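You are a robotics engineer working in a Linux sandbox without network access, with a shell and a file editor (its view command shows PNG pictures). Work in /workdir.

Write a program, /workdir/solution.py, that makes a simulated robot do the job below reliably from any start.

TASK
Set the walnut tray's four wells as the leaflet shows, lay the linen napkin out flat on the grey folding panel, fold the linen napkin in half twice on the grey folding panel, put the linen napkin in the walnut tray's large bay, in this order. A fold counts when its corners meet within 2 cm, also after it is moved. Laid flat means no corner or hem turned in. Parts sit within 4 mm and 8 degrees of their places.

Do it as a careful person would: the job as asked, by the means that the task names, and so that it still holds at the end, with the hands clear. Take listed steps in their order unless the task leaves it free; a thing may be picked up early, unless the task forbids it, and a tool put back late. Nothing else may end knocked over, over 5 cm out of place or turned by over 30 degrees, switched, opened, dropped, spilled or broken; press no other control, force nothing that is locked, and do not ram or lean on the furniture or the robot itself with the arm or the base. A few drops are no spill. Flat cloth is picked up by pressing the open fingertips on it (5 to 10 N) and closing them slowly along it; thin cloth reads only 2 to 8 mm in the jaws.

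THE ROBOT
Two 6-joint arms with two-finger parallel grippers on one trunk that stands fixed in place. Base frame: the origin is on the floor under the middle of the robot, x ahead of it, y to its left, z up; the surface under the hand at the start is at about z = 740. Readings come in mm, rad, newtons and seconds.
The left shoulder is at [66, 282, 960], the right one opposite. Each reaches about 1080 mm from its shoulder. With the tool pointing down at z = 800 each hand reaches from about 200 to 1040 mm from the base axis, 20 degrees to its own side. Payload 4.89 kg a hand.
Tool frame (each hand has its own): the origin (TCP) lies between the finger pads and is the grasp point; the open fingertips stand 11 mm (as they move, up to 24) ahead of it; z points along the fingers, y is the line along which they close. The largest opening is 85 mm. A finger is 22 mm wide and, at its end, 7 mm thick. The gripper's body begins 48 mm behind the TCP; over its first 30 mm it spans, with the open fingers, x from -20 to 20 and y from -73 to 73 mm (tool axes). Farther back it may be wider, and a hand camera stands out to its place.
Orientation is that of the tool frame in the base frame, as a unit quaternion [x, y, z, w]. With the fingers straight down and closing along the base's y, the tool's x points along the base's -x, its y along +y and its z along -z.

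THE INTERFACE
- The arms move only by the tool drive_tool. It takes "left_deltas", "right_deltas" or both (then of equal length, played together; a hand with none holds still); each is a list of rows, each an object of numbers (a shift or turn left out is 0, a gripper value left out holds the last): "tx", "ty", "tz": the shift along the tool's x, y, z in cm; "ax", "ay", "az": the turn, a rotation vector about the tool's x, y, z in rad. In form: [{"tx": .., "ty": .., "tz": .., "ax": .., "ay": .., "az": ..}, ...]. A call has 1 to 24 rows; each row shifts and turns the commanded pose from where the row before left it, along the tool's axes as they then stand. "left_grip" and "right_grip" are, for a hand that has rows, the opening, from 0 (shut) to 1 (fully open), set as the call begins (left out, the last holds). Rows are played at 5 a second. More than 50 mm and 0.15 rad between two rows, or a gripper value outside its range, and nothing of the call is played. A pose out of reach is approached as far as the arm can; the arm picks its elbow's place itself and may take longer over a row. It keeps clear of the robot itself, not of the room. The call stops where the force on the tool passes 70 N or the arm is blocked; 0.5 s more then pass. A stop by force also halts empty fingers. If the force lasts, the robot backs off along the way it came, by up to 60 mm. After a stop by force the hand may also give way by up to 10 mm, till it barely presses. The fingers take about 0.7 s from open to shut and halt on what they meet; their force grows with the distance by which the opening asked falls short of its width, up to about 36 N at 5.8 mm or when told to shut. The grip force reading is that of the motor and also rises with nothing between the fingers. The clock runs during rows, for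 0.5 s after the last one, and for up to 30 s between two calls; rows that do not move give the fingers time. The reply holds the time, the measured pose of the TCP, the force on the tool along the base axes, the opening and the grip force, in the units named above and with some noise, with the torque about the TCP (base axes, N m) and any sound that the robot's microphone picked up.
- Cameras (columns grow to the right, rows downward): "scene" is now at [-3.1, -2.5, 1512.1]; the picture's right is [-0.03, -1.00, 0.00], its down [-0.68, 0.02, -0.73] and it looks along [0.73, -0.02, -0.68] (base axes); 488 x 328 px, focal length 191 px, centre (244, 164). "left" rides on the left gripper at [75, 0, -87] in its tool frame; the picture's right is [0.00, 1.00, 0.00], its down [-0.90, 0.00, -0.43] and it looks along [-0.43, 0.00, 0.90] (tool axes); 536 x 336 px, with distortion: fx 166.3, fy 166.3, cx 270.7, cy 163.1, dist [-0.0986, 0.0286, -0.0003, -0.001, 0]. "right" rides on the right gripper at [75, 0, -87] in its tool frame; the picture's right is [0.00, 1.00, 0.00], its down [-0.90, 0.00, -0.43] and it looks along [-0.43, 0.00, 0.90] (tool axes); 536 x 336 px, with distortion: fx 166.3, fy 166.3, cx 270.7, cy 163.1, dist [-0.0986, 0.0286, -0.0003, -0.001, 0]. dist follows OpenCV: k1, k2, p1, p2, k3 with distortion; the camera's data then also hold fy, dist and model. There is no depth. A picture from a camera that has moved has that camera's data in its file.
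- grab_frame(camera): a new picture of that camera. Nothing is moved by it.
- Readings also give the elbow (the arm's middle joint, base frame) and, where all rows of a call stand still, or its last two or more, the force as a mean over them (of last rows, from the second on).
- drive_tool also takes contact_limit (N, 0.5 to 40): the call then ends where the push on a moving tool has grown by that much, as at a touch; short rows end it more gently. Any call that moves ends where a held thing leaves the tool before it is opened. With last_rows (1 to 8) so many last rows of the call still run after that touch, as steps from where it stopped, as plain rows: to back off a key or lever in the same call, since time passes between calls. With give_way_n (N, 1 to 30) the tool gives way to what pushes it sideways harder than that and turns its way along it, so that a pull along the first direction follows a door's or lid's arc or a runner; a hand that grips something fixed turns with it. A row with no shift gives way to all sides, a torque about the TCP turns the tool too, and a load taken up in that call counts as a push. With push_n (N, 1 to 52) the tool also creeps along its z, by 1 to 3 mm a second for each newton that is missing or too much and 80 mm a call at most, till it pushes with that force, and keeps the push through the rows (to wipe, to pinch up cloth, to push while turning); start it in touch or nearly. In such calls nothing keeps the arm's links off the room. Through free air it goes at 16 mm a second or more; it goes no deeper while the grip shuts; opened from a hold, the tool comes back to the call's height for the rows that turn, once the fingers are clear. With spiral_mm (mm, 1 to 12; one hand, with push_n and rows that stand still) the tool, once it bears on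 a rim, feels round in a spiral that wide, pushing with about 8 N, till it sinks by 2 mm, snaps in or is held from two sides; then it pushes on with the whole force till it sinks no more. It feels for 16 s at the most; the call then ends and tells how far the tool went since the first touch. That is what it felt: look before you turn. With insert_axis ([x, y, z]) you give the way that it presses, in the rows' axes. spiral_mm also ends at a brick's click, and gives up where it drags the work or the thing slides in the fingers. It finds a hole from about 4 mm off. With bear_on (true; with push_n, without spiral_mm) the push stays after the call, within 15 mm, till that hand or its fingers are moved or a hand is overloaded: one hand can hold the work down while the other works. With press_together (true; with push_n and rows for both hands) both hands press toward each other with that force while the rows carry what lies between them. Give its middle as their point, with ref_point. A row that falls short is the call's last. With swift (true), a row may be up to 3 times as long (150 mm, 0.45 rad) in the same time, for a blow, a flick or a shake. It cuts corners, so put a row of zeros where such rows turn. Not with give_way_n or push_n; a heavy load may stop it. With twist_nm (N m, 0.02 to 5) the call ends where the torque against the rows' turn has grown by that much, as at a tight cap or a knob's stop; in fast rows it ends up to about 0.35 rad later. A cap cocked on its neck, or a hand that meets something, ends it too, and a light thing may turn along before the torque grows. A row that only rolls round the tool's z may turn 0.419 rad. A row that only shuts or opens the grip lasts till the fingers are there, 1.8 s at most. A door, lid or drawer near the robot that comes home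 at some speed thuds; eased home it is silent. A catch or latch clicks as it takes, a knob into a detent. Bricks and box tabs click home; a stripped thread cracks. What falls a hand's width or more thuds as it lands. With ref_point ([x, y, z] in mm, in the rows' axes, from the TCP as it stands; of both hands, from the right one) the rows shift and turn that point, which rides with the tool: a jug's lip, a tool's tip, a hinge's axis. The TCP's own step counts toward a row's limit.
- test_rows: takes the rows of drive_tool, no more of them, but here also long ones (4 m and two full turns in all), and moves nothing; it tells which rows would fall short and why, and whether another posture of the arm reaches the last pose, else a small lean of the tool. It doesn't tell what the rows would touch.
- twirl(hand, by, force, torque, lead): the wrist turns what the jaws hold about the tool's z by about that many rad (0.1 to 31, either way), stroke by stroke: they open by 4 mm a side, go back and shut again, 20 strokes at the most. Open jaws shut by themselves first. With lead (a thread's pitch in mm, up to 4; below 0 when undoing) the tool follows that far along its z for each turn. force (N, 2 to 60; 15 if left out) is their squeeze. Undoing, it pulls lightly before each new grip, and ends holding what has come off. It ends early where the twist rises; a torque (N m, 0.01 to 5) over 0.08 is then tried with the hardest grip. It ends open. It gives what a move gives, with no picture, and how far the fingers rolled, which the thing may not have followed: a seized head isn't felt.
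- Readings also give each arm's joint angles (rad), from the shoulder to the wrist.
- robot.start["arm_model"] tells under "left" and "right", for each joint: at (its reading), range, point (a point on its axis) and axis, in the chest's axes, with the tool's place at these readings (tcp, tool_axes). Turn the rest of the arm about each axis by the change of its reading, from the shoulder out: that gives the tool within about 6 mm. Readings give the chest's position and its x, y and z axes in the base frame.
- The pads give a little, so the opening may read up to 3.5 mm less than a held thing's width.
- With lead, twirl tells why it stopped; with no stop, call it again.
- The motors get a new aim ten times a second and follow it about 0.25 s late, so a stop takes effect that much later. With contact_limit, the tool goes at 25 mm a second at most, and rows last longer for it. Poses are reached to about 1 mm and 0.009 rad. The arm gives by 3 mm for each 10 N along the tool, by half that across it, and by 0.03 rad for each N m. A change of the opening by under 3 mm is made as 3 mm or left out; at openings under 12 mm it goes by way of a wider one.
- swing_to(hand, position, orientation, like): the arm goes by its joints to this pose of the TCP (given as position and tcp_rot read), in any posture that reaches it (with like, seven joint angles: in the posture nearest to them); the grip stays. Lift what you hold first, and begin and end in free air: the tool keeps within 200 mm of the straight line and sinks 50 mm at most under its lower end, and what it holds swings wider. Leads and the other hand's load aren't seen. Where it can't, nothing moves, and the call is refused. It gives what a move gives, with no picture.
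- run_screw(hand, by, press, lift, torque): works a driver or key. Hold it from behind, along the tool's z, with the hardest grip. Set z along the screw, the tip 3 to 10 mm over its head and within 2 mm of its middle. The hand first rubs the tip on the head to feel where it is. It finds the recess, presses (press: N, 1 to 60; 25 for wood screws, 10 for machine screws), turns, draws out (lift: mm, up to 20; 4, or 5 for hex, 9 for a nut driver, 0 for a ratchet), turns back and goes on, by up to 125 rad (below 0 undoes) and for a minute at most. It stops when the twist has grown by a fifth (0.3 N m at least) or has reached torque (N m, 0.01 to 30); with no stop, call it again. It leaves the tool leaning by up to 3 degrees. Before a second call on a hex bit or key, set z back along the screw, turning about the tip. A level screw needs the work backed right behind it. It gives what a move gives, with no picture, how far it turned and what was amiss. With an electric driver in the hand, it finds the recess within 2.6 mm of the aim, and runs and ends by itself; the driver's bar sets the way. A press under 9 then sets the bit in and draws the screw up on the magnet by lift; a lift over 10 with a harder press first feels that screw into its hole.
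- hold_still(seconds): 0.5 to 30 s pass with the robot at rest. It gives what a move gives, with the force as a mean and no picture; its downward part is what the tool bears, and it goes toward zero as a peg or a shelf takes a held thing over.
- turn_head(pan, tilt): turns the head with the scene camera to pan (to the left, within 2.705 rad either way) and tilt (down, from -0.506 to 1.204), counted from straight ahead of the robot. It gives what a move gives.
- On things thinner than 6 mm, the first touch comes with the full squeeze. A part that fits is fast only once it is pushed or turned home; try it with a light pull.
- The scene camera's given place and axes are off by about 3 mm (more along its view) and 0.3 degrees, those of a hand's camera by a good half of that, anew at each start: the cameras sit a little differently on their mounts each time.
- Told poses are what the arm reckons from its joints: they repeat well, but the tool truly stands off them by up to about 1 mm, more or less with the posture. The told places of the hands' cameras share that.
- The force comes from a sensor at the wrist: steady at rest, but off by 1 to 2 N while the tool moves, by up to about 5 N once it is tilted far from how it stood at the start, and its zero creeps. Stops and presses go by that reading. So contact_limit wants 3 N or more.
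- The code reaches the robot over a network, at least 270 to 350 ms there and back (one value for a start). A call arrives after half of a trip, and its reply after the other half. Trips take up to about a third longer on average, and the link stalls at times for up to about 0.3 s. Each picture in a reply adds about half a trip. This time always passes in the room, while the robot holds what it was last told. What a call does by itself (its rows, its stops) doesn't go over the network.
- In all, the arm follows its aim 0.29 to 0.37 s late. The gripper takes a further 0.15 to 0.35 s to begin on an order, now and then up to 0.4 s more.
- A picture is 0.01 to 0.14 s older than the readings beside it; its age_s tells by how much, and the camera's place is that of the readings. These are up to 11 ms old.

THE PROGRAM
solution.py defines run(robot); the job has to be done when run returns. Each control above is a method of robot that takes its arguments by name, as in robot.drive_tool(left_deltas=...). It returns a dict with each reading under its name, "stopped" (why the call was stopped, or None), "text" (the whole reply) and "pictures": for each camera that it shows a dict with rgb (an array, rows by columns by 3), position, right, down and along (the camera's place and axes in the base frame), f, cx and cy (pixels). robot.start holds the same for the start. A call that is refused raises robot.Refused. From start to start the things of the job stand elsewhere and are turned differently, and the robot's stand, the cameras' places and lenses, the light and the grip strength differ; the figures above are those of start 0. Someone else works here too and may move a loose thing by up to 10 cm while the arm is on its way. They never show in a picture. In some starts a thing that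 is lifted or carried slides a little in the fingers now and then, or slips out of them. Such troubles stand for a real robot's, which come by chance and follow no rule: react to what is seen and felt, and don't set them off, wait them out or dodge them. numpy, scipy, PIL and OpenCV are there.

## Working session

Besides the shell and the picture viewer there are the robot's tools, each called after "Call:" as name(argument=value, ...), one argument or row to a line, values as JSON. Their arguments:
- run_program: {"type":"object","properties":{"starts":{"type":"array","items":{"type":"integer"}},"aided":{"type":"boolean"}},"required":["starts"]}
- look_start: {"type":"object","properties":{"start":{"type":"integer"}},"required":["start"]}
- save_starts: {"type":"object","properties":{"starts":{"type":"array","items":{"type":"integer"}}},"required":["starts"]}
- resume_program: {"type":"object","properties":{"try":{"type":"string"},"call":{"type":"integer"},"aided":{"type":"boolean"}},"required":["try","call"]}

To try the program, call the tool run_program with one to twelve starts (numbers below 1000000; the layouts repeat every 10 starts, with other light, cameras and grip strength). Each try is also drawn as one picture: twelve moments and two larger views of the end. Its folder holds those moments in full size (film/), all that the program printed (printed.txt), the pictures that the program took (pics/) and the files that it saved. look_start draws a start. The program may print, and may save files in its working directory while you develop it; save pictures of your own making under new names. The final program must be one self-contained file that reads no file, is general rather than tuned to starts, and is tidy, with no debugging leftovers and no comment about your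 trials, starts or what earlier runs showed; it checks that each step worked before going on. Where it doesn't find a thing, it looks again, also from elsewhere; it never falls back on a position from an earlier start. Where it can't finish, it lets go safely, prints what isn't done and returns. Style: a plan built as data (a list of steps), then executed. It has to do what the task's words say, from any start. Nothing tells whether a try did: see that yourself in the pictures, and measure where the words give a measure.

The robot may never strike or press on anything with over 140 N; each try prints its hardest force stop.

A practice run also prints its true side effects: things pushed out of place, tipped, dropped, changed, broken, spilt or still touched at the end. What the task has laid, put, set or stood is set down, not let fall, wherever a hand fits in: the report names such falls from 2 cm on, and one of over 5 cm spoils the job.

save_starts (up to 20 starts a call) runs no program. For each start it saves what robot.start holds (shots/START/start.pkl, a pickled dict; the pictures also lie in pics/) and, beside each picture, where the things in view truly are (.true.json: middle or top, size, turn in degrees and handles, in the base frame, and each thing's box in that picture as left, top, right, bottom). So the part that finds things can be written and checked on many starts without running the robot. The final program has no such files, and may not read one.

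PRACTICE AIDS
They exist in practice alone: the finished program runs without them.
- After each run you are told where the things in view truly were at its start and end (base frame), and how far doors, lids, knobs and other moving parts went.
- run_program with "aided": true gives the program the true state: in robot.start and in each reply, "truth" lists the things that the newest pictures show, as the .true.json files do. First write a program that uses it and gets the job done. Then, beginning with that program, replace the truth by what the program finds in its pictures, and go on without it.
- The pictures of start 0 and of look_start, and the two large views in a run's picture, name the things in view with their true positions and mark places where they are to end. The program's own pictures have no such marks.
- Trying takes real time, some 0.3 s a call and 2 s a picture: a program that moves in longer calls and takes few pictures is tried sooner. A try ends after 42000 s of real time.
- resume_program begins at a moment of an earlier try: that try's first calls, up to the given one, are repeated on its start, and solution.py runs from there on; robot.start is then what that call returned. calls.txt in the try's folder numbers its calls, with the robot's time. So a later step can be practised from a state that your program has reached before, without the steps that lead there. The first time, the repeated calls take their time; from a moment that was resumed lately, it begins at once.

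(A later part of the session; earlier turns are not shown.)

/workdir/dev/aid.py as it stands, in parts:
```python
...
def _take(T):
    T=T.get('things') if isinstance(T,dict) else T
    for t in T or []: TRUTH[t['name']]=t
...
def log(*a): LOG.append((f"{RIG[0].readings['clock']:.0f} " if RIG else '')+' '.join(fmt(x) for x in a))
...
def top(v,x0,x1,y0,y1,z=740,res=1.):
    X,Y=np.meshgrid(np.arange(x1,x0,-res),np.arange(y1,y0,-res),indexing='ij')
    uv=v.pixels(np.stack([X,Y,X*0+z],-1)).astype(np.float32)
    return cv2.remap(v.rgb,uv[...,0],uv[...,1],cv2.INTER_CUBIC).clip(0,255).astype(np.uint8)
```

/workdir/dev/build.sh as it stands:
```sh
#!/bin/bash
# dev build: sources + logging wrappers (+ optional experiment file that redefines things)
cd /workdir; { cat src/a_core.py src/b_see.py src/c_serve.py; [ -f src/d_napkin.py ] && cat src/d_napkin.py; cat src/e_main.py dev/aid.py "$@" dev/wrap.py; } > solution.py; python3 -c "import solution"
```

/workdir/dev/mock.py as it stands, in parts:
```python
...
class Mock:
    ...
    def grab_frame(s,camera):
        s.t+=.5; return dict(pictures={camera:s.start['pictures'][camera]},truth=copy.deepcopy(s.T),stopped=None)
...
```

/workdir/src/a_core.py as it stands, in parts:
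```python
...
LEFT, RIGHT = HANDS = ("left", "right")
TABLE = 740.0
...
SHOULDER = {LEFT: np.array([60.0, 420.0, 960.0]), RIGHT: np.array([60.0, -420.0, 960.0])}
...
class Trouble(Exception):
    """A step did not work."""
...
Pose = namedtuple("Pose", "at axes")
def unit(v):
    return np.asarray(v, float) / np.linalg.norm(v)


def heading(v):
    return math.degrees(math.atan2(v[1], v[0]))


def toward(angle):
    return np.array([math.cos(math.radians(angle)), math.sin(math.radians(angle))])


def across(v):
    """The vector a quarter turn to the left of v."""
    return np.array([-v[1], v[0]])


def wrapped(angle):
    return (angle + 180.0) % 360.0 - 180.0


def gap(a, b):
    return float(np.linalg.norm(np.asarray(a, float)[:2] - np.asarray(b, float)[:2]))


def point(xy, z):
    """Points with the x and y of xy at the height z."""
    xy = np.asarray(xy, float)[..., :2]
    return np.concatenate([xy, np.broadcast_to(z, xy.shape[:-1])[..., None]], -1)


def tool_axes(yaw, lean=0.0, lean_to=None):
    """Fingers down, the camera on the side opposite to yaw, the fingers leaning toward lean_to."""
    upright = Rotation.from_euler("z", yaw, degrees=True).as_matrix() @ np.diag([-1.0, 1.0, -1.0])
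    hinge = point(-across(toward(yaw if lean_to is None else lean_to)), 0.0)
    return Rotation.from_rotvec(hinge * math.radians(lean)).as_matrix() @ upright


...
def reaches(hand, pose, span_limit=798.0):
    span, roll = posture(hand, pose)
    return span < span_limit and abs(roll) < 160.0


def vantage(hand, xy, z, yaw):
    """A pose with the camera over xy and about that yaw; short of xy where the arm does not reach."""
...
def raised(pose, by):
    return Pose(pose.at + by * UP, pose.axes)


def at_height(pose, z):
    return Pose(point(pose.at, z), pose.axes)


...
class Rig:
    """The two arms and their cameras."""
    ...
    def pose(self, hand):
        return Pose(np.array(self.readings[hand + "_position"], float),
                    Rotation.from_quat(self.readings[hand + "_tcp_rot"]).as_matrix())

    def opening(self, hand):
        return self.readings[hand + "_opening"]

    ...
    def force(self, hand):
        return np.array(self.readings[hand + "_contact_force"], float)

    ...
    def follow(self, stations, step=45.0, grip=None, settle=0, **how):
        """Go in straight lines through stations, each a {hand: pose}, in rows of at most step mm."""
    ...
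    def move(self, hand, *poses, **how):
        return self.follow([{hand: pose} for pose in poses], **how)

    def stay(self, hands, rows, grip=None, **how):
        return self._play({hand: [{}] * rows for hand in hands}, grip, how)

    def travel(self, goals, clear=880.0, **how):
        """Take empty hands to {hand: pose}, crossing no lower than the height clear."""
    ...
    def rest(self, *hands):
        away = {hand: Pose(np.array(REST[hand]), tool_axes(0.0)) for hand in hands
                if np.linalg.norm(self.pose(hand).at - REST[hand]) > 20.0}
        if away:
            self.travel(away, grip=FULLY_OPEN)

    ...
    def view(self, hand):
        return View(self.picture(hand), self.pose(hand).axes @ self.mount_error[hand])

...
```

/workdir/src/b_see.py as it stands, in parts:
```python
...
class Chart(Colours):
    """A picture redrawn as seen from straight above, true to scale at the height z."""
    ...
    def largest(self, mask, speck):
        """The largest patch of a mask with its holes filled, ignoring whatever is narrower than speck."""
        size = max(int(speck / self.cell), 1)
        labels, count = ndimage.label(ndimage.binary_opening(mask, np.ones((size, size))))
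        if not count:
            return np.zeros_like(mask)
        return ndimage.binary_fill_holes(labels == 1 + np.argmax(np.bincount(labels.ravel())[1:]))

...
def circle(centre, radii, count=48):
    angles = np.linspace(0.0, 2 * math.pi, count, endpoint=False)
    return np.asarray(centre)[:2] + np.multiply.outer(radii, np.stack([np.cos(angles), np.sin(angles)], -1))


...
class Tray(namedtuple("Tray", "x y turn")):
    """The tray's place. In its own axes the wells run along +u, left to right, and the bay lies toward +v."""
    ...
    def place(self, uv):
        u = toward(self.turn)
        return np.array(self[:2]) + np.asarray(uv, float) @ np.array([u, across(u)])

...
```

View /workdir/tmp/a.png

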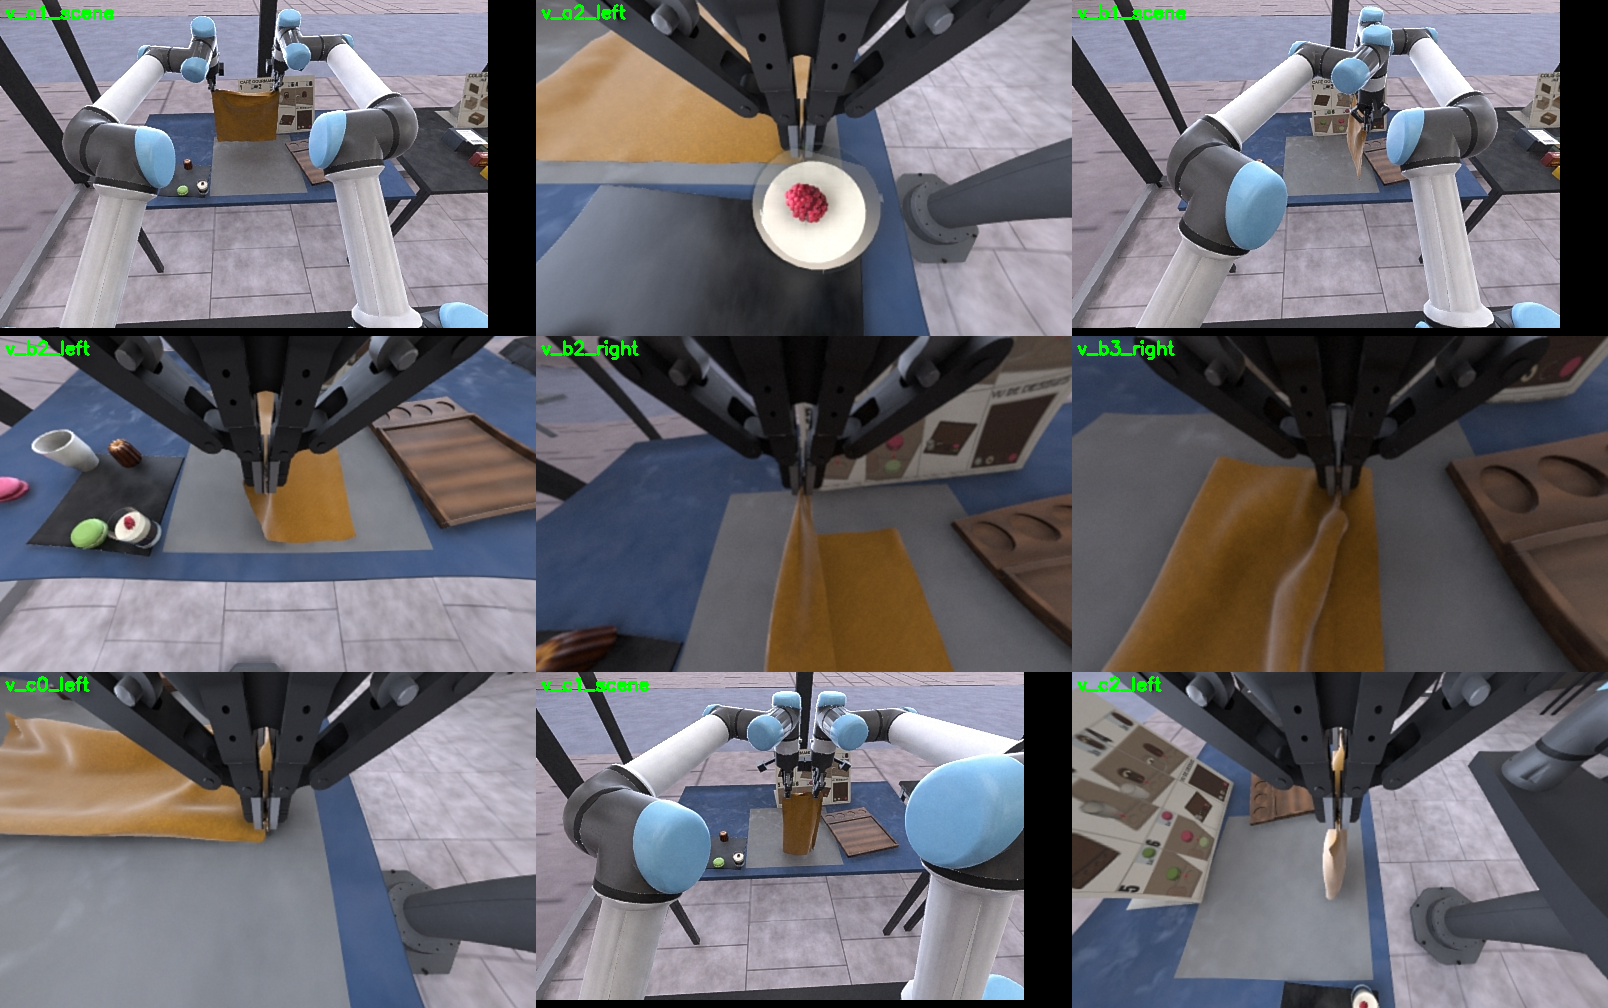

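```bash
cd /workdir
cat dev/mock.py dev/wrap.py
cat > dev/m0.py <<'E'

import os,re
def variant():
    m=re.search(r'start(\d+)',os.getcwd()); return int(m.group(1)) if m else 0
def nap(rig):
    r=rig.robot.grab_frame(camera='scene'); _take(r.get('truth')); return np.array(TRUTH['linen napkin']['own_corners'])[:,:2]
def state(rig,tag):
    C=nap(rig); n=TRUTH['linen napkin']; K=np.array(n['own_corners'])
    log(tag,str([[int(x) for x in c] for c in K]).replace(' ',''),f"{n['lies_open']:.2f}",n['top_z'],'d',str([round(np.linalg.norm(K[i]-K[j])) for i,j in((0,1),(1,2),(2,3),(3,0),(0,2),(1,3))])); return C
def snap(rig,tag,cams=HANDS):
    for c in cams:
        im=rig.robot.grab_frame(camera=c)['pictures'][c]['rgb']
        cv2.imwrite(f'v_{tag}_{c}.png',(im if c=='scene' else im[::-1,::-1])[...,::-1])
def quad(view,c,half=260,z=743):
    ch=Chart(view,np.array(c)-half,np.array(c)+half,z,1.5); m=ch.largest(ch.orange&~ch.wood|(ch.blue<-.45)&(ch.red>.1),9); pts=ch.xy[m]
    if len(pts)<100: return np.array(c)+75*np.array([[1,-1],[-1,-1],[-1,1],[1,1.]])
    _,_,t=cv2.minAreaRect(pts.astype(np.float32)); t=(t+45)%90-45
    return np.array([pts[np.argmax(pts@toward(t+a))] for a in(-45,-135,135,45)])   # far right, near right, near left, far left
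def topview(rig,tag,c,half=190,z=1100):
    rig.follow([{h:at_height(rig.pose(h),max(840,rig.pose(h).at[2])) for h in HANDS}],step=30)
    rig.travel({LEFT:Pose(np.array([600,330,930.]),tool_axes(0))},grip=85,clear=840)
    rig.travel({RIGHT:vantage(RIGHT,np.array(c)-(.2*(z-740),0),z,0)},grip=85,clear=840)
    v=rig.view(RIGHT); im=top(v,c[0]-half,c[0]+half,c[1]-half,c[1]+half,742,half/190)[...,::-1].copy()
    C=state(rig,tag)
    for i,p in enumerate(C): cv2.circle(im,(int((c[1]+half-p[1])*190/half),int((c[0]+half-p[0])*190/half)),2,[(0,0,255),(0,255,0),(255,0,0),(255,255,255)][i],-1)
    cv2.imwrite(f'v_{tag}_top.png',im)
    Q=quad(v,c); log('   quad',Q); return Q
def tips(rig,h): p=rig.pose(h); return p.at+24*p.axes[:,2]
def tip_pose(xy,height,axes):
    return Pose(point(xy,TABLE+height+11*abs(axes[2,0])+7*abs(axes[2,1]))-24.0*axes[:,2],axes)
def leaning(hand,xy,height,yaw,to=None,least=0):
    to=heading(xy-SHOULDER[hand][:2]) if to is None else to
    for lean in range(int(least),46):
        p=tip_pose(xy,height,tool_axes(yaw,lean,to))
        if reaches(hand,p): break
    else: log('UNREACHABLE',hand,xy,height,yaw)
    return p
def level(hand,xy,yaw,least=0):
    return leaning(hand,xy,0,yaw,yaw if toward(yaw)@(xy-SHOULDER[hand][:2])>0 else yaw+180,least)
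def shifted(p,v): return Pose(p.at+point(np.array(v,float),0.),p.axes)
def pinch(rig,poses,op=36,F=7,inward=None,steps=4):
    hs=list(poses)
    rig.travel({h:raised(p,35) for h,p in poses.items()},grip=op,clear=830)
    rig.follow([{h:raised(p,5) for h,p in poses.items()}],step=20)
    rig.stay(hs,5,push_n=F); z=[rig.pose(h).at[2]-poses[h].at[2] for h in hs]
    if inward is not None:
        for k in range(1,steps):
            rig.follow([{h:shifted(rig.pose(h),inward*op/2/steps*(2 if k==1 else 1)) for h in hs}],grip=op*(1-k/steps),push_n=F,settle=1)
    rig.stay(hs,3,grip=0,push_n=F); rig.stay(hs,1)
    log('pinch',[rig.opening(h) for h in hs],'dz',z,'moved',[rig.pose(h).at-poses[h].at for h in hs])
    return all(.7<rig.opening(h)<14 for h in hs)
def release(rig,hs,op=30,up=45):
    rig.stay(hs,1,grip=op); rig.follow([{h:Pose(rig.pose(h).at-up*rig.pose(h).axes[:,2],rig.pose(h).axes) for h in hs}],step=15)
def edge_pose(hand,xy,out,yaw,op=36,outside=3,least=0):
    return level(hand,xy-(op/2-outside)*out,yaw,least)
def pair(mid,H,w,least=0,turn=0):
    u=toward(90+turn); mid=np.array(mid,float)
    return {LEFT:leaning(LEFT,mid+u*w/2,H,turn-90,turn,least),RIGHT:leaning(RIGHT,mid-u*w/2,H,turn+90,turn,least)}
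def fetch(rig,back=70):
    rig.rest(RIGHT); C=state(rig,'start')
    for _ in range(3):
        A,B=C[1],C[2]
        if A[1]<20: break
        u=unit(B-A); out=across(u); p=A+28*u-back*out; q=p+(np.array([865.,-20])-A)
        P=leaning(LEFT,p,0,-60); Q=leaning(LEFT,q,0,-60)
        rig.travel({LEFT:raised(P,55)},grip=0); rig.move(LEFT,raised(P,14),step=15); rig.stay([LEFT],6,push_n=9); dz=rig.pose(LEFT).at[2]-P.at[2]
        rig.move(LEFT,raised(Q,dz),step=15,push_n=9); log('press',dz,'dragged',rig.pose(LEFT).at-Q.at,rig.force(LEFT)); rig.move(LEFT,raised(rig.pose(LEFT),50),step=25)
        C=state(rig,'slid')
    rig.travel({LEFT:vantage(LEFT,np.array([820,200.]),1020,0)},grip=85); snap(rig,'a0',[LEFT])
def take_corners(rig,y):
    for _ in range(3):
        C=nap(rig); A,B=C[1],C[2]; u=unit(B-A); out=across(u)
        if pinch(rig,{RIGHT:edge_pose(RIGHT,A+14*u,out,heading(u))}): break
        release(rig,[RIGHT])
    q=np.array([880.,y-170]); rig.move(RIGHT,raised(rig.pose(RIGHT),8),leaning(RIGHT,q,8,90),step=20)
    for _ in range(3):
        C=state(rig,'pulled'); A,B=C[1],C[2]; u=unit(B-A); out=across(u)
        if pinch(rig,{LEFT:edge_pose(LEFT,B-14*u,out,heading(-u))}): break
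        release(rig,[LEFT])
    snap(rig,'a1')
def lay(rig,y,V,w=270,x=650):
    m=(tips(rig,LEFT)+tips(rig,RIGHT))[:2]/2; t=heading(tips(rig,LEFT)-tips(rig,RIGHT))-90; w0=gap(tips(rig,LEFT),tips(rig,RIGHT)); log('w0',w0,t)
    rig.follow([{h:raised(rig.pose(h),20) for h in HANDS}],step=12)
    rig.follow([pair(m+(20,0),130,(w+w0)/2,turn=t/2),pair((920,y),310,w),pair((1020,y),305,w)],step=28,settle=8)
    state(rig,'hang')
    path=[((1005,290),(900,258),(840,195),(755,105),(702,50),(672,20),(658,8),(646,4)),
          ((1005,290),(860,255),(800,195),(740,105),(702,50),(672,20),(658,8),(646,4))][V]
    rig.follow([pair((a,y),H,w) for a,H in path],step=16); release(rig,HANDS,36)
def fold1(rig,C,op,lean):
    D,A,B,Cc=C; dl,dr=unit(B-Cc),unit(A-D); L,R=Cc+150*dl,D+150*dr; u=unit(L-R); t=heading(u)-90
    if not pinch(rig,{LEFT:level(LEFT,L-13*u,t-90),RIGHT:level(RIGHT,R+13*u,t+90)},op): raise Trouble('pinch')
    snap(rig,'b0'); m=(L+R)/2; w=gap(L,R)-26; y=m[1]; h=150-op/2
    rig.follow([pair(m,25,w,turn=t),pair(m,h+15,w,turn=t),pair((920,y),h+15,w)],step=18,settle=6); snap(rig,'b1',[LEFT]); state(rig,'hang')
    rig.follow([pair((a,y),H,w,k*lean) for a,H,k in((900,h+6,0),(810,h-24,.3),(760,h-70,.6),(715,20,1),(695,4,1))],step=14)
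    snap(rig,'b2',[LEFT]); release(rig,HANDS,14 if lean else 30)
def fold2(rig,Q,op,bias,stationary=True):
    far=(Q[0]+Q[3])/2; near=(Q[1]+Q[2])/2; out=unit(far-near); t=heading(out); v=across(out)
    if not pinch(rig,{RIGHT:edge_pose(RIGHT,far-bias*v*-1,out,t+90,op)},op,inward=-out if stationary else None): raise Trouble('pinch')
    if not pinch(rig,{LEFT:leaning(LEFT,near+18*out,0,t,t,30)},30): raise Trouble('pinch')
    snap(rig,'c0'); P={h:rig.pose(h) for h in HANDS}; h=135
    at=lambda s,H:{k:raised(shifted(p,s*v),H) for k,p in P.items()}
    rig.follow([at(0,25),at(0,h+18),at(130,h+18)],step=18,settle=6); snap(rig,'c1'); state(rig,'hang')
    rig.follow([at(s,H) for s,H in((110,h+8),(20,h-24),(-30,h-70),(-75,20),(-95,6))],step=14)
    snap(rig,'c2'); release(rig,HANDS,24)
def transfer(rig,Q,op=40):
    t=TRUTH['walnut tray']; tray=Tray(*t['centre'][:2],t['yaw']); bay=tray.place(Tray.BAY_MIDDLE); rig.rest(LEFT)
    u=unit(Q[0]-Q[1]); out=-across(u); yaw=heading(u); mid=(Q[0]+Q[1])/2
    if not pinch(rig,{RIGHT:edge_pose(RIGHT,mid,out,yaw,op,5)},op,inward=-out): return
    snap(rig,'d0',[RIGHT]); m=tips(rig,RIGHT)[:2]
    go=wrapped(min((tray.turn+90*k for k in range(4)),key=lambda a:abs(wrapped(a+90)))); d=toward(go); y1=go+90
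    P=lambda xy,H,yaw: leaning(RIGHT,np.array(xy),H,yaw)
    rig.move(RIGHT,P(m,15,yaw),P(m-15*out,80,yaw),P(m-50*out,160,yaw),step=18,settle=3); snap(rig,'d1',[RIGHT]); state(rig,'hang')
    rig.move(RIGHT,P(bay-150*d,160,y1),step=25,settle=4)
    rig.move(RIGHT,*[P(bay+u*d,H+7,y1) for u,H in((-130,135),(-45,100),(0,62),(40,22),(62,7))],step=14); snap(rig,'d3',[RIGHT]); release(rig,[RIGHT],30)
    topview(rig,'d4',bay,130,1000)
E
cat > dev/m1.py <<'E'

def run(robot):
    rig=Rig(robot); y=TRUTH['grey folding panel']['top'][1]; V=variant()//10
    fetch(rig); take_corners(rig,y); lay(rig,y,V%2); topview(rig,'a3',(785,y))
    fold1(rig,nap(rig),[36,26][V//2%2],[0,30][V%2]); Q=topview(rig,'b4',(760,y))
    fold2(rig,Q,32,0); Q=topview(rig,'c4',(760,y-25),130,1000)
    transfer(rig,Q)
E
dev/build.sh dev/m0.py dev/m1.py && python3 dev/mock.py 2>&1 | tail -30
```

```text
"""kinematic mock: python3 dev/mock.py [layouts]; catches python errors, reach problems"""
import sys,pickle,json,glob,os,copy,numpy as np,runpy
from scipy.spatial.transform import Rotation as Rot
class Refused(Exception): pass
class Mock:
    Refused=Refused
    def __init__(s,n,G):
        s.G=G; s.start=pickle.load(open(f'/workdir/shots/{n}/start.pkl','rb'))
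        s.T=json.load(open(glob.glob(f'/workdir/shots/{n}/pics/*scene*.true.json')[0]))['things']; s.start['truth']=s.T
        s.st={k:v for k,v in s.start.items() if k not in('pictures',)}; s.t=0; s.n=0; s.warn=set()
    def drive_tool(s,**a):
        json.dumps(a); s.n+=1; L=set()
        for h in('left','right'):
            if h+'_deltas' not in a: continue
            rows=a[h+'_deltas']; assert 1<=len(rows)<=24; L.add(len(rows))
            p=np.array(s.st[h+'_position']); R=Rot.from_quat(s.st[h+'_tcp_rot']).as_matrix()
            for r in rows:
                d=np.array([r.get(k,0) for k in('tx','ty','tz')])*10; w=np.array([r.get(k,0) for k in('ax','ay','az')])
                assert np.linalg.norm(d)<=50.01 and np.linalg.norm(w)<=.1501,(d,w)
                p=p+R@d; R=R@Rot.from_rotvec(w).as_matrix()
                sp=s.G['posture'](h,s.G['Pose'](p,R))
                if (sp[0]>811 or abs(sp[1])>173) and s.n not in s.warn: s.warn.add(s.n); print('  !!reach call',s.n,h,np.round(p),np.round(sp))
            s.st[h+'_position']=list(p); s.st[h+'_tcp_rot']=list(Rot.from_matrix(R).as_quat())
            hd=s.__dict__.setdefault('held',{})
            if h in hd and a.get(h+'_grip',0)*85>hd[h]['size'][0]+4: hd.pop(h)
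            if h in hd: hd[h]['centre'][:2]=[float(x) for x in p[:2]]; hd[h]['tilt']=0
            elif h+'_grip' in a and p[2]<830:
                for t in s.T:
                    if 'size' in t and 'centre' in t and t['size'][0]<60 and np.hypot(*(p[:2]-t['centre'][:2]))<10 and a[h+'_grip']*85<t['size'][0]: hd[h]=t
            if h+'_grip' in a: assert 0<=a[h+'_grip']<=1; s.st[h+'_opening']=max(a[h+'_grip']*85,2)
        assert len(L)==1; s.t+=L.pop()*.2+.85; s.st['clock']=s.t
        return dict(s.st)
    def grab_frame(s,camera):
        s.t+=.5; return dict(pictures={camera:s.start['pictures'][camera]},truth=copy.deepcopy(s.T),stopped=None)
    def __getattr__(s,k): return lambda **a: dict(s.st)
if __name__=='__main__':
    os.makedirs('/workdir/tmp/m',exist_ok=True); G=runpy.run_path('/workdir/solution.py'); os.chdir('/workdir/tmp/m')
    import io,contextlib
    for n in [int(x) for x in sys.argv[1:]] or range(10):
        m=Mock(n,G); f=io.StringIO()
        with contextlib.redirect_stdout(f): G['run'](m)
        print(n,'calls',m.n,'t',round(m.t),*[l for l in f.getvalue().split('\n') if '!!' in l][:4])

traced('sight','pick_up','set_down','offset_from_well','tray_aside','best_rim_hold','mount_error','find_tray','pinch')
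_ts=Table.tray_stands
def _t(self,view):
    r=_ts(self,view); t=self.tray.fitted(view); log('tray_stands',r,round(gap(t,self.tray),1),f'{t.outline_fit(view,3.):.2f}'); return r
Table.tray_stands=_t
_carry=carry
def carry(table,held,*a,**k):
    r=_carry(table,held,*a,**k); log('carry',r is not None,table.rig.opening(held.hand),table.rig.squeeze(held.hand)); return r
_run=run
def run(robot):
    try: _run(robot)
    except Exception: print(traceback.format_exc()[-500:])
    finally: dump()
0 calls 92 t 219   !!reach call 2 left [947. 238. 880.] [812. -57.]   !!reach call 8 left [947. 238. 880.] [812. -57.]   !!reach call 14 left [947. 238. 880.] [812. -57.]   !!reach call 21 right [884. 235. 830.] [812.  29.]
1 calls 92 t 213   !!reach call 34 left [ 954.  -65. 1070.] [824. -71.]   !!reach call 35 left [1003.  -65. 1067.] [854. -73.]   !!reach call 36 left [ 996.  -65. 1059.] [846. -73.]
2 calls 90 t 207   !!reach call 33 left [ 954.  -65. 1070.] [824. -71.]   !!reach call 34 left [1003.  -65. 1067.] [854. -73.]   !!reach call 35 left [ 996.  -65. 1059.] [846. -73.]
3 calls 91 t 216   !!reach call 2 left [929. 151. 880.] [812. -51.]   !!reach call 8 left [929. 151. 880.] [812. -51.]   !!reach call 14 left [929. 151. 880.] [812. -51.]   !!reach call 27 left [938. 271. 892.] [811. -44.]
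4 calls 92 t 216   !!reach call 21 right [882. 196. 830.] [816.  52.]   !!reach call 22 right [882. 196. 785.] [817.  52.]   !!reach call 23 right [882. 196. 770.] [818.  52.]   !!reach call 24 right [882. 196. 770.] [818.  52.]
5 calls 90 t 207   !!reach call 33 left [ 954.  -65. 1070.] [824. -71.]   !!reach call 34 left [1003.  -65. 1067.] [854. -73.]   !!reach call 35 left [ 996.  -65. 1059.] [846. -73.]
6 calls 90 t 206   !!reach call 33 left [ 954.  -65. 1070.] [824. -71.]   !!reach call 34 left [1003.  -65. 1067.] [854. -73.]   !!reach call 35 left [ 996.  -65. 1059.] [846. -73.]   !!reach call 54 right [969.  -8. 858.] [828.  66.]
7 calls 90 t 209   !!reach call 33 left [ 954.  -65. 1070.] [824. -71.]   !!reach call 34 left [1003.  -65. 1067.] [854. -73.]   !!reach call 35 left [ 996.  -65. 1059.] [846. -73.]   !!reach call 54 right [940. -57. 882.] [811.  69.]
8 calls 92 t 221   !!reach call 48 right [809. 292. 775.] [815.  20.]   !!reach call 49 right [903. 277. 909.] [882.  61.]   !!reach call 50 right [893. 277. 904.] [875.  61.]   !!reach call 69 right [806.  80. 922.] [814.  65.]
9 calls 91 t 217   !!reach call 21 right [896. 201. 838.] [822.  43.]   !!reach call 22 right [913. 241. 785.] [861.  45.]   !!reach call 23 right [913. 241. 770.] [862.  45.]   !!reach call 24 right [913. 241. 770.] [862.  45.]
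```

Call:
run_program(
  starts=[120,130,140,150,124,134,144,154,129,159],
  aided=true,
)

```text
start 120: the program ran to its end; ended at 224 s after 110 calls; force stops 0; side effects: none; picture: runs/024_start120/film.png
truly, at the start (base frame, mm): walnut tray middle [814.0, -429.0, 748.0], turned 92.0 degrees; espresso tumbler middle [742.0, 311.0, 773.0], turned -92.0 degrees; mousse glass middle [641.0, 291.0, 771.0], turned -137.0 degrees; fluted cake middle [738.0, 148.0, 765.0], turned -48.0 degrees; pistachio macaron middle [805.0, 165.0, 756.0], turned -179.0 degrees; raspberry macaron middle [764.0, 431.0, 751.0], turned -95.0 degrees; linen napkin middle [1008.0, 349.0, 749.0], its own corners [[986.0, 214.0, 741.0], [872.0, 244.0, 742.0], [1000.0, 499.0, 777.0], [1082.0, 463.0, 741.0]], 45% lying open; grey folding panel top [830.0, -100.0, 740.0], turned 0.0 degrees; walnut tray's large bay top [776.0, -431.0, 747.0], turned 92.0 degrees; slate platter middle [730.0, 215.0, 742.0], turned -90.0 degrees
truly, at the end (base frame, mm): walnut tray middle [814.0, -429.0, 748.0], turned 92.0 degrees; espresso tumbler middle [742.0, 311.0, 773.0], turned -92.0 degrees; mousse glass middle [641.0, 291.0, 771.0], turned -137.0 degrees; fluted cake middle [738.0, 148.0, 765.0], turned -48.0 degrees; pistachio macaron middle [805.0, 165.0, 756.0], turned -179.0 degrees; raspberry macaron middle [764.0, 431.0, 751.0], turned -95.0 degrees; linen napkin middle [768.0, -405.0, 759.0], its own corners [[816.0, -389.0, 748.0], [741.0, -303.0, 741.0], [789.0, -299.0, 790.0], [821.0, -365.0, 748.0]], 23% lying open; grey folding panel top [830.0, -100.0, 740.0], turned 0.0 degrees; walnut tray's large bay top [776.0, -431.0, 747.0], turned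 92.0 degrees; slate platter middle [730.0, 215.0, 742.0], turned -90.0 degrees; leaflet middle [1143.0, -233.0, 873.0], turned -97.0 degrees

start 130: the program ran to its end; ended at 216 s after 112 calls; force stops 0; side effects: none; picture: runs/024_start130/film.png
truly, at the start (base frame, mm): walnut tray middle [814.0, -429.0, 748.0], turned 92.0 degrees; espresso tumbler middle [742.0, 311.0, 773.0], turned -92.0 degrees; mousse glass middle [641.0, 291.0, 771.0], turned -137.0 degrees; fluted cake middle [738.0, 148.0, 765.0], turned -48.0 degrees; pistachio macaron middle [805.0, 165.0, 756.0], turned -179.0 degrees; raspberry macaron middle [764.0, 431.0, 751.0], turned -95.0 degrees; linen napkin middle [1008.0, 349.0, 749.0], its own corners [[986.0, 214.0, 741.0], [872.0, 244.0, 742.0], [1000.0, 499.0, 777.0], [1082.0, 463.0, 741.0]], 45% lying open; grey folding panel top [830.0, -100.0, 740.0], turned 0.0 degrees; walnut tray's large bay top [776.0, -431.0, 747.0], turned 92.0 degrees; slate platter middle [730.0, 215.0, 742.0], turned -90.0 degrees
truly, at the end (base frame, mm): walnut tray middle [814.0, -429.0, 748.0], turned 92.0 degrees; espresso tumbler middle [742.0, 311.0, 773.0], turned -92.0 degrees; mousse glass middle [641.0, 291.0, 771.0], turned -137.0 degrees; fluted cake middle [738.0, 148.0, 765.0], turned -48.0 degrees; pistachio macaron middle [805.0, 165.0, 756.0], turned -179.0 degrees; raspberry macaron middle [764.0, 431.0, 751.0], turned -95.0 degrees; linen napkin middle [761.0, -430.0, 756.0], its own corners [[856.0, -383.0, 748.0], [762.0, -320.0, 748.0], [796.0, -329.0, 761.0], [798.0, -354.0, 754.0]], 27% lying open; grey folding panel top [830.0, -100.0, 740.0], turned 0.0 degrees; walnut tray's large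 bay top [776.0, -431.0, 747.0], turned 92.0 degrees; slate platter middle [730.0, 215.0, 742.0], turned -90.0 degrees; leaflet middle [1143.0, -233.0, 873.0], turned -97.0 degrees

start 140: the program ran to its end; ended at 200 s after 110 calls; force stops 0; side effects: none; picture: runs/024_start140/film.png
truly, at the start (base frame, mm): walnut tray middle [814.0, -429.0, 748.0], turned 92.0 degrees; espresso tumbler middle [742.0, 311.0, 773.0], turned -92.0 degrees; mousse glass middle [641.0, 291.0, 771.0], turned -137.0 degrees; fluted cake middle [738.0, 148.0, 765.0], turned -48.0 degrees; pistachio macaron middle [805.0, 165.0, 756.0], turned -179.0 degrees; raspberry macaron middle [764.0, 431.0, 751.0], turned -95.0 degrees; linen napkin middle [1008.0, 349.0, 749.0], its own corners [[986.0, 214.0, 741.0], [872.0, 244.0, 742.0], [1000.0, 499.0, 777.0], [1082.0, 463.0, 741.0]], 45% lying open; grey folding panel top [830.0, -100.0, 740.0], turned 0.0 degrees; walnut tray's large bay top [776.0, -431.0, 747.0], turned 92.0 degrees; slate platter middle [730.0, 215.0, 742.0], turned -90.0 degrees
truly, at the end (base frame, mm): walnut tray middle [814.0, -429.0, 748.0], turned 92.0 degrees; espresso tumbler middle [742.0, 311.0, 773.0], turned -92.0 degrees; mousse glass middle [641.0, 291.0, 771.0], turned -137.0 degrees; fluted cake middle [738.0, 148.0, 765.0], turned -48.0 degrees; pistachio macaron middle [805.0, 165.0, 756.0], turned -179.0 degrees; raspberry macaron middle [764.0, 431.0, 751.0], turned -95.0 degrees; linen napkin middle [765.0, -434.0, 754.0], its own corners [[841.0, -398.0, 748.0], [834.0, -410.0, 748.0], [807.0, -315.0, 751.0], [828.0, -336.0, 748.0]], 30% lying open; grey folding panel top [830.0, -100.0, 740.0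], turned 0.0 degrees; walnut tray's large bay top [776.0, -431.0, 747.0], turned 92.0 degrees; slate platter middle [730.0, 215.0, 742.0], turned -90.0 degrees; leaflet middle [1143.0, -233.0, 873.0], turned -97.0 degrees

start 150: the program ran to its end; ended at 95 s after 44 calls; force stops 0; side effects: linen napkin is still touched; picture: runs/024_start150/film.png
truly, at the start (base frame, mm): walnut tray middle [814.0, -429.0, 748.0], turned 92.0 degrees; espresso tumbler middle [742.0, 311.0, 773.0], turned -92.0 degrees; mousse glass middle [641.0, 291.0, 771.0], turned -137.0 degrees; fluted cake middle [738.0, 148.0, 765.0], turned -48.0 degrees; pistachio macaron middle [805.0, 165.0, 756.0], turned -179.0 degrees; raspberry macaron middle [764.0, 431.0, 751.0], turned -95.0 degrees; linen napkin middle [1008.0, 349.0, 749.0], its own corners [[986.0, 214.0, 741.0], [872.0, 244.0, 742.0], [1000.0, 499.0, 777.0], [1082.0, 463.0, 741.0]], 45% lying open; grey folding panel top [830.0, -100.0, 740.0], turned 0.0 degrees; walnut tray's large bay top [776.0, -431.0, 747.0], turned 92.0 degrees; slate platter middle [730.0, 215.0, 742.0], turned -90.0 degrees
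truly, at the end (base frame, mm): walnut tray middle [814.0, -429.0, 748.0], turned 92.0 degrees; fluted cake middle [738.0, 148.0, 765.0], turned -48.0 degrees; pistachio macaron middle [805.0, 165.0, 756.0], turned -179.0 degrees; linen napkin middle [780.0, -104.0, 742.0], its own corners [[929.0, -266.0, 742.0], [634.0, -249.0, 742.0], [644.0, 63.0, 741.0], [925.0, 41.0, 741.0]], 92% lying open; grey folding panel top [830.0, -100.0, 740.0], turned 0.0 degrees; walnut tray's large bay top [776.0, -431.0, 747.0], turned 92.0 degrees; slate platter middle [730.0, 215.0, 742.0], turned -90.0 degrees; leaflet middle [1143.0, -233.0, 873.0], turned -97.0 degrees
ry: _run(robot)
         ~~~~^^^^^^^
  File "solution.py", line 1105, in run
    fold1(rig,nap(rig),[36,26][V//2%2],[0,30][V%2]); Q=topview(rig,'b4',(760,y))
    ~~~~~^^^^^^^^^^^^^^^^^^^^^^^^^^^^^^^^^^^^^^^^^^
  File "solution.py", line 1076, in fold1
    if not pinch(rig,{LEFT:level(LEFT,L-13*u,t-90),RIGHT:level(RIGHT,R+13*u,t+90)},op): raise Trouble('pinch')
                                                                                        ^^^^^^^^^^^^^^^^^^^^^^
<run_path>.Trouble: pinch

start 124: the program ran to its end; ended at 216 s after 111 calls; force stops 0; side effects: none; picture: runs/024_start124/film.png
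truly, at the start (base frame, mm): walnut tray middle [831.0, -428.0, 748.0], turned 103.0 degrees; espresso tumbler middle [789.0, 310.0, 773.0], turned 23.0 degrees; mousse glass middle [645.0, 137.0, 771.0], turned 39.0 degrees; fluted cake middle [797.0, 220.0, 765.0], turned 148.0 degrees; pistachio macaron middle [643.0, 223.0, 756.0], turned 111.0 degrees; raspberry macaron middle [724.0, 409.0, 751.0], turned 125.0 degrees; linen napkin middle [983.0, 324.0, 749.0], its own corners [[999.0, 182.0, 741.0], [868.0, 201.0, 742.0], [905.0, 474.0, 741.0], [1053.0, 450.0, 741.0]], 48% lying open; grey folding panel top [830.0, -100.0, 740.0], turned 0.0 degrees; walnut tray's large bay top [794.0, -437.0, 747.0], turned 103.0 degrees; slate platter middle [716.0, 220.0, 742.0], turned -95.0 degrees
truly, at the end (base frame, mm): walnut tray middle [831.0, -428.0, 748.0], turned 103.0 degrees; espresso tumbler middle [789.0, 310.0, 773.0], turned 23.0 degrees; mousse glass middle [645.0, 137.0, 771.0], turned 39.0 degrees; fluted cake middle [797.0, 220.0, 765.0], turned 148.0 degrees; pistachio macaron middle [643.0, 223.0, 756.0], turned 111.0 degrees; raspberry macaron middle [724.0, 409.0, 751.0], turned 125.0 degrees; linen napkin middle [795.0, -450.0, 755.0], its own corners [[845.0, -381.0, 748.0], [835.0, -394.0, 749.0], [829.0, -329.0, 753.0], [837.0, -343.0, 753.0]], 27% lying open; grey folding panel top [830.0, -100.0, 740.0], turned 0.0 degrees; walnut tray's large bay top [794.0, -437.0, 747.0], turned 103.0 degrees; slate platter middle [716.0, 220.0, 742.0], turned -95.0 degrees; leaflet middle [1145.0, -243.0, 873.0], turned -85.0 degrees

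start 134: the program ran to its end; ended at 214 s after 111 calls; force stops 0; side effects: none; picture: runs/024_start134/film.png
truly, at the start (base frame, mm): walnut tray middle [831.0, -428.0, 748.0], turned 103.0 degrees; espresso tumbler middle [789.0, 310.0, 773.0], turned 23.0 degrees; mousse glass middle [645.0, 137.0, 771.0], turned 39.0 degrees; fluted cake middle [797.0, 220.0, 765.0], turned 148.0 degrees; pistachio macaron middle [643.0, 223.0, 756.0], turned 111.0 degrees; raspberry macaron middle [724.0, 409.0, 751.0], turned 125.0 degrees; linen napkin middle [983.0, 324.0, 749.0], its own corners [[999.0, 182.0, 741.0], [868.0, 201.0, 742.0], [905.0, 474.0, 741.0], [1053.0, 450.0, 741.0]], 48% lying open; grey folding panel top [830.0, -100.0, 740.0], turned 0.0 degrees; walnut tray's large bay top [794.0, -437.0, 747.0], turned 103.0 degrees; slate platter middle [716.0, 220.0, 742.0], turned -95.0 degrees
truly, at the end (base frame, mm): walnut tray middle [831.0, -428.0, 748.0], turned 103.0 degrees; espresso tumbler middle [789.0, 310.0, 773.0], turned 23.0 degrees; mousse glass middle [645.0, 137.0, 771.0], turned 39.0 degrees; fluted cake middle [797.0, 220.0, 765.0], turned 148.0 degrees; pistachio macaron middle [643.0, 223.0, 756.0], turned 111.0 degrees; raspberry macaron middle [724.0, 409.0, 751.0], turned 125.0 degrees; linen napkin middle [796.0, -438.0, 752.0], its own corners [[872.0, -423.0, 747.0], [873.0, -415.0, 759.0], [820.0, -314.0, 756.0], [851.0, -336.0, 748.0]], 31% lying open; grey folding panel top [830.0, -100.0, 740.0], turned 0.0 degrees; walnut tray's large bay top [794.0, -437.0, 747.0], turned 103.0 degrees; slate platter middle [716.0, 220.0, 742.0], turned -95.0 degrees; leaflet middle [1145.0, -243.0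, 873.0], turned -85.0 degrees

start 144: the program ran to its end; ended at 135 s after 72 calls; force stops 0; side effects: linen napkin is still touched; picture: runs/024_start144/film.png
truly, at the start (base frame, mm): walnut tray middle [831.0, -428.0, 748.0], turned 103.0 degrees; espresso tumbler middle [789.0, 310.0, 773.0], turned 23.0 degrees; mousse glass middle [645.0, 137.0, 771.0], turned 39.0 degrees; fluted cake middle [797.0, 220.0, 765.0], turned 148.0 degrees; pistachio macaron middle [643.0, 223.0, 756.0], turned 111.0 degrees; raspberry macaron middle [724.0, 409.0, 751.0], turned 125.0 degrees; linen napkin middle [983.0, 324.0, 749.0], its own corners [[999.0, 182.0, 741.0], [868.0, 201.0, 742.0], [905.0, 474.0, 741.0], [1053.0, 450.0, 741.0]], 48% lying open; grey folding panel top [830.0, -100.0, 740.0], turned 0.0 degrees; walnut tray's large bay top [794.0, -437.0, 747.0], turned 103.0 degrees; slate platter middle [716.0, 220.0, 742.0], turned -95.0 degrees
truly, at the end (base frame, mm): walnut tray middle [831.0, -432.0, 748.0], turned 102.0 degrees; mousse glass middle [645.0, 137.0, 771.0], turned 39.0 degrees; linen napkin middle [742.0, -101.0, 745.0], its own corners [[838.0, -234.0, 748.0], [837.0, -220.0, 752.0], [787.0, 63.0, 749.0], [792.0, 40.0, 747.0]], 44% lying open; grey folding panel top [830.0, -100.0, 740.0], turned 0.0 degrees; slate platter middle [716.0, 220.0, 742.0], turned -95.0 degrees; leaflet middle [1145.0, -243.0, 873.0], turned -85.0 degrees
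Traceback (most recent call last):
  File "solution.py", line 1119, in run
    try: _run(robot)
         ~~~~^^^^^^^
  File "solution.py", line 1106, in run
    fold2(rig,Q,32,0); Q=topview(rig,'c4',(760,y-25),130,1000)
    ~~~~~^^^^^^^^^^^^
  File "solution.py", line 1084, in fold2
    if not pinch(rig,{LEFT:leaning(LEFT,near+18*out,0,t,t,30)},30): raise Trouble('pinch')
                                                                    ^^^^^^^^^^^^^^^^^^^^^^
<run_path>.Trouble: pinch

start 154: the program ran to its end; ended at 213 s after 111 calls; force stops 0; side effects: none; picture: runs/024_start154/film.png
truly, at the start (base frame, mm): walnut tray middle [831.0, -428.0, 748.0], turned 103.0 degrees; espresso tumbler middle [789.0, 310.0, 773.0], turned 23.0 degrees; mousse glass middle [645.0, 137.0, 771.0], turned 39.0 degrees; fluted cake middle [797.0, 220.0, 765.0], turned 148.0 degrees; pistachio macaron middle [643.0, 223.0, 756.0], turned 111.0 degrees; raspberry macaron middle [724.0, 409.0, 751.0], turned 125.0 degrees; linen napkin middle [983.0, 324.0, 749.0], its own corners [[999.0, 182.0, 741.0], [868.0, 201.0, 742.0], [905.0, 474.0, 741.0], [1053.0, 450.0, 741.0]], 48% lying open; grey folding panel top [830.0, -100.0, 740.0], turned 0.0 degrees; walnut tray's large bay top [794.0, -437.0, 747.0], turned 103.0 degrees; slate platter middle [716.0, 220.0, 742.0], turned -95.0 degrees
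truly, at the end (base frame, mm): walnut tray middle [831.0, -428.0, 748.0], turned 103.0 degrees; espresso tumbler middle [789.0, 310.0, 773.0], turned 23.0 degrees; mousse glass middle [645.0, 137.0, 771.0], turned 39.0 degrees; fluted cake middle [797.0, 220.0, 765.0], turned 148.0 degrees; pistachio macaron middle [643.0, 223.0, 756.0], turned 111.0 degrees; raspberry macaron middle [724.0, 409.0, 751.0], turned 125.0 degrees; linen napkin middle [786.0, -445.0, 754.0], its own corners [[851.0, -382.0, 748.0], [862.0, -405.0, 749.0], [791.0, -319.0, 757.0], [824.0, -341.0, 748.0]], 29% lying open; grey folding panel top [830.0, -100.0, 740.0], turned 0.0 degrees; walnut tray's large bay top [794.0, -437.0, 747.0], turned 103.0 degrees; slate platter middle [716.0, 220.0, 742.0], turned -95.0 degrees; leaflet middle [1145.0, -243.0, 873.0], turned -85.0 degrees

start 129: the program ran to its end; ended at 217 s after 110 calls; force stops 0; side effects: none; picture: runs/024_start129/film.png
truly, at the start (base frame, mm): walnut tray middle [842.0, -484.0, 748.0], turned 113.0 degrees; espresso tumbler middle [660.0, 376.0, 772.0], turned 55.0 degrees; mousse glass middle [790.0, 420.0, 766.0], turned -88.0 degrees; fluted cake middle [619.0, 277.0, 764.0], turned -73.0 degrees; pistachio macaron middle [748.0, 249.0, 756.0], turned -48.0 degrees; raspberry macaron middle [638.0, 191.0, 756.0], turned 59.0 degrees; linen napkin middle [1016.0, 359.0, 750.0], its own corners [[1024.0, 215.0, 741.0], [899.0, 247.0, 741.0], [954.0, 509.0, 768.0], [1092.0, 484.0, 741.0]], 43% lying open; grey folding panel top [830.0, -50.0, 740.0], turned 0.0 degrees; walnut tray's large bay top [807.0, -499.0, 747.0], turned 113.0 degrees; slate platter middle [728.0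, 264.0, 742.0], turned -92.0 degrees
truly, at the end (base frame, mm): walnut tray middle [842.0, -484.0, 748.0], turned 113.0 degrees; espresso tumbler middle [660.0, 376.0, 772.0], turned 55.0 degrees; mousse glass middle [790.0, 420.0, 766.0], turned -88.0 degrees; fluted cake middle [619.0, 277.0, 764.0], turned -73.0 degrees; pistachio macaron middle [748.0, 249.0, 756.0], turned -48.0 degrees; raspberry macaron middle [638.0, 191.0, 756.0], turned 59.0 degrees; linen napkin middle [804.0, -515.0, 754.0], its own corners [[854.0, -419.0, 748.0], [858.0, -445.0, 749.0], [799.0, -403.0, 748.0], [819.0, -415.0, 748.0]], 26% lying open; grey folding panel top [830.0, -50.0, 740.0], turned 0.0 degrees; walnut tray's large bay top [807.0, -499.0, 747.0], turned 113.0 degrees; slate platter middle [728.0, 264.0, 742.0], turned -92.0 degrees; leaflet middle [1164.0, -273.0, 873.0], turned -88.0 degrees

start 159: the program ran to its end; ended at 217 s after 111 calls; force stops 0; side effects: none; picture: runs/024_start159/film.png
truly, at the start (base frame, mm): walnut tray middle [842.0, -484.0, 748.0], turned 113.0 degrees; espresso tumbler middle [660.0, 376.0, 772.0], turned 55.0 degrees; mousse glass middle [790.0, 420.0, 766.0], turned -88.0 degrees; fluted cake middle [619.0, 277.0, 764.0], turned -73.0 degrees; pistachio macaron middle [748.0, 249.0, 756.0], turned -48.0 degrees; raspberry macaron middle [638.0, 191.0, 756.0], turned 59.0 degrees; linen napkin middle [1016.0, 359.0, 750.0], its own corners [[1024.0, 215.0, 741.0], [899.0, 247.0, 741.0], [954.0, 509.0, 768.0], [1092.0, 484.0, 741.0]], 43% lying open; grey folding panel top [830.0, -50.0, 740.0], turned 0.0 degrees; walnut tray's large bay top [807.0, -499.0, 747.0], turned 113.0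 degrees; slate platter middle [728.0, 264.0, 742.0], turned -92.0 degrees
truly, at the end (base frame, mm): walnut tray middle [842.0, -484.0, 748.0], turned 113.0 degrees; espresso tumbler middle [660.0, 376.0, 772.0], turned 55.0 degrees; mousse glass middle [790.0, 420.0, 766.0], turned -88.0 degrees; fluted cake middle [619.0, 277.0, 764.0], turned -73.0 degrees; pistachio macaron middle [748.0, 249.0, 756.0], turned -48.0 degrees; raspberry macaron middle [638.0, 191.0, 756.0], turned 59.0 degrees; linen napkin middle [782.0, -466.0, 756.0], its own corners [[869.0, -413.0, 748.0], [693.0, -407.0, 742.0], [727.0, -333.0, 741.0], [842.0, -412.0, 748.0]], 33% lying open; grey folding panel top [830.0, -50.0, 740.0], turned 0.0 degrees; walnut tray's large bay top [807.0, -499.0, 747.0], turned 113.0 degrees; slate platter middle [728.0, 264.0, 742.0], turned -92.0 degrees; leaflet middle [1164.0, -273.0, 873.0], turned -88.0 degrees
```

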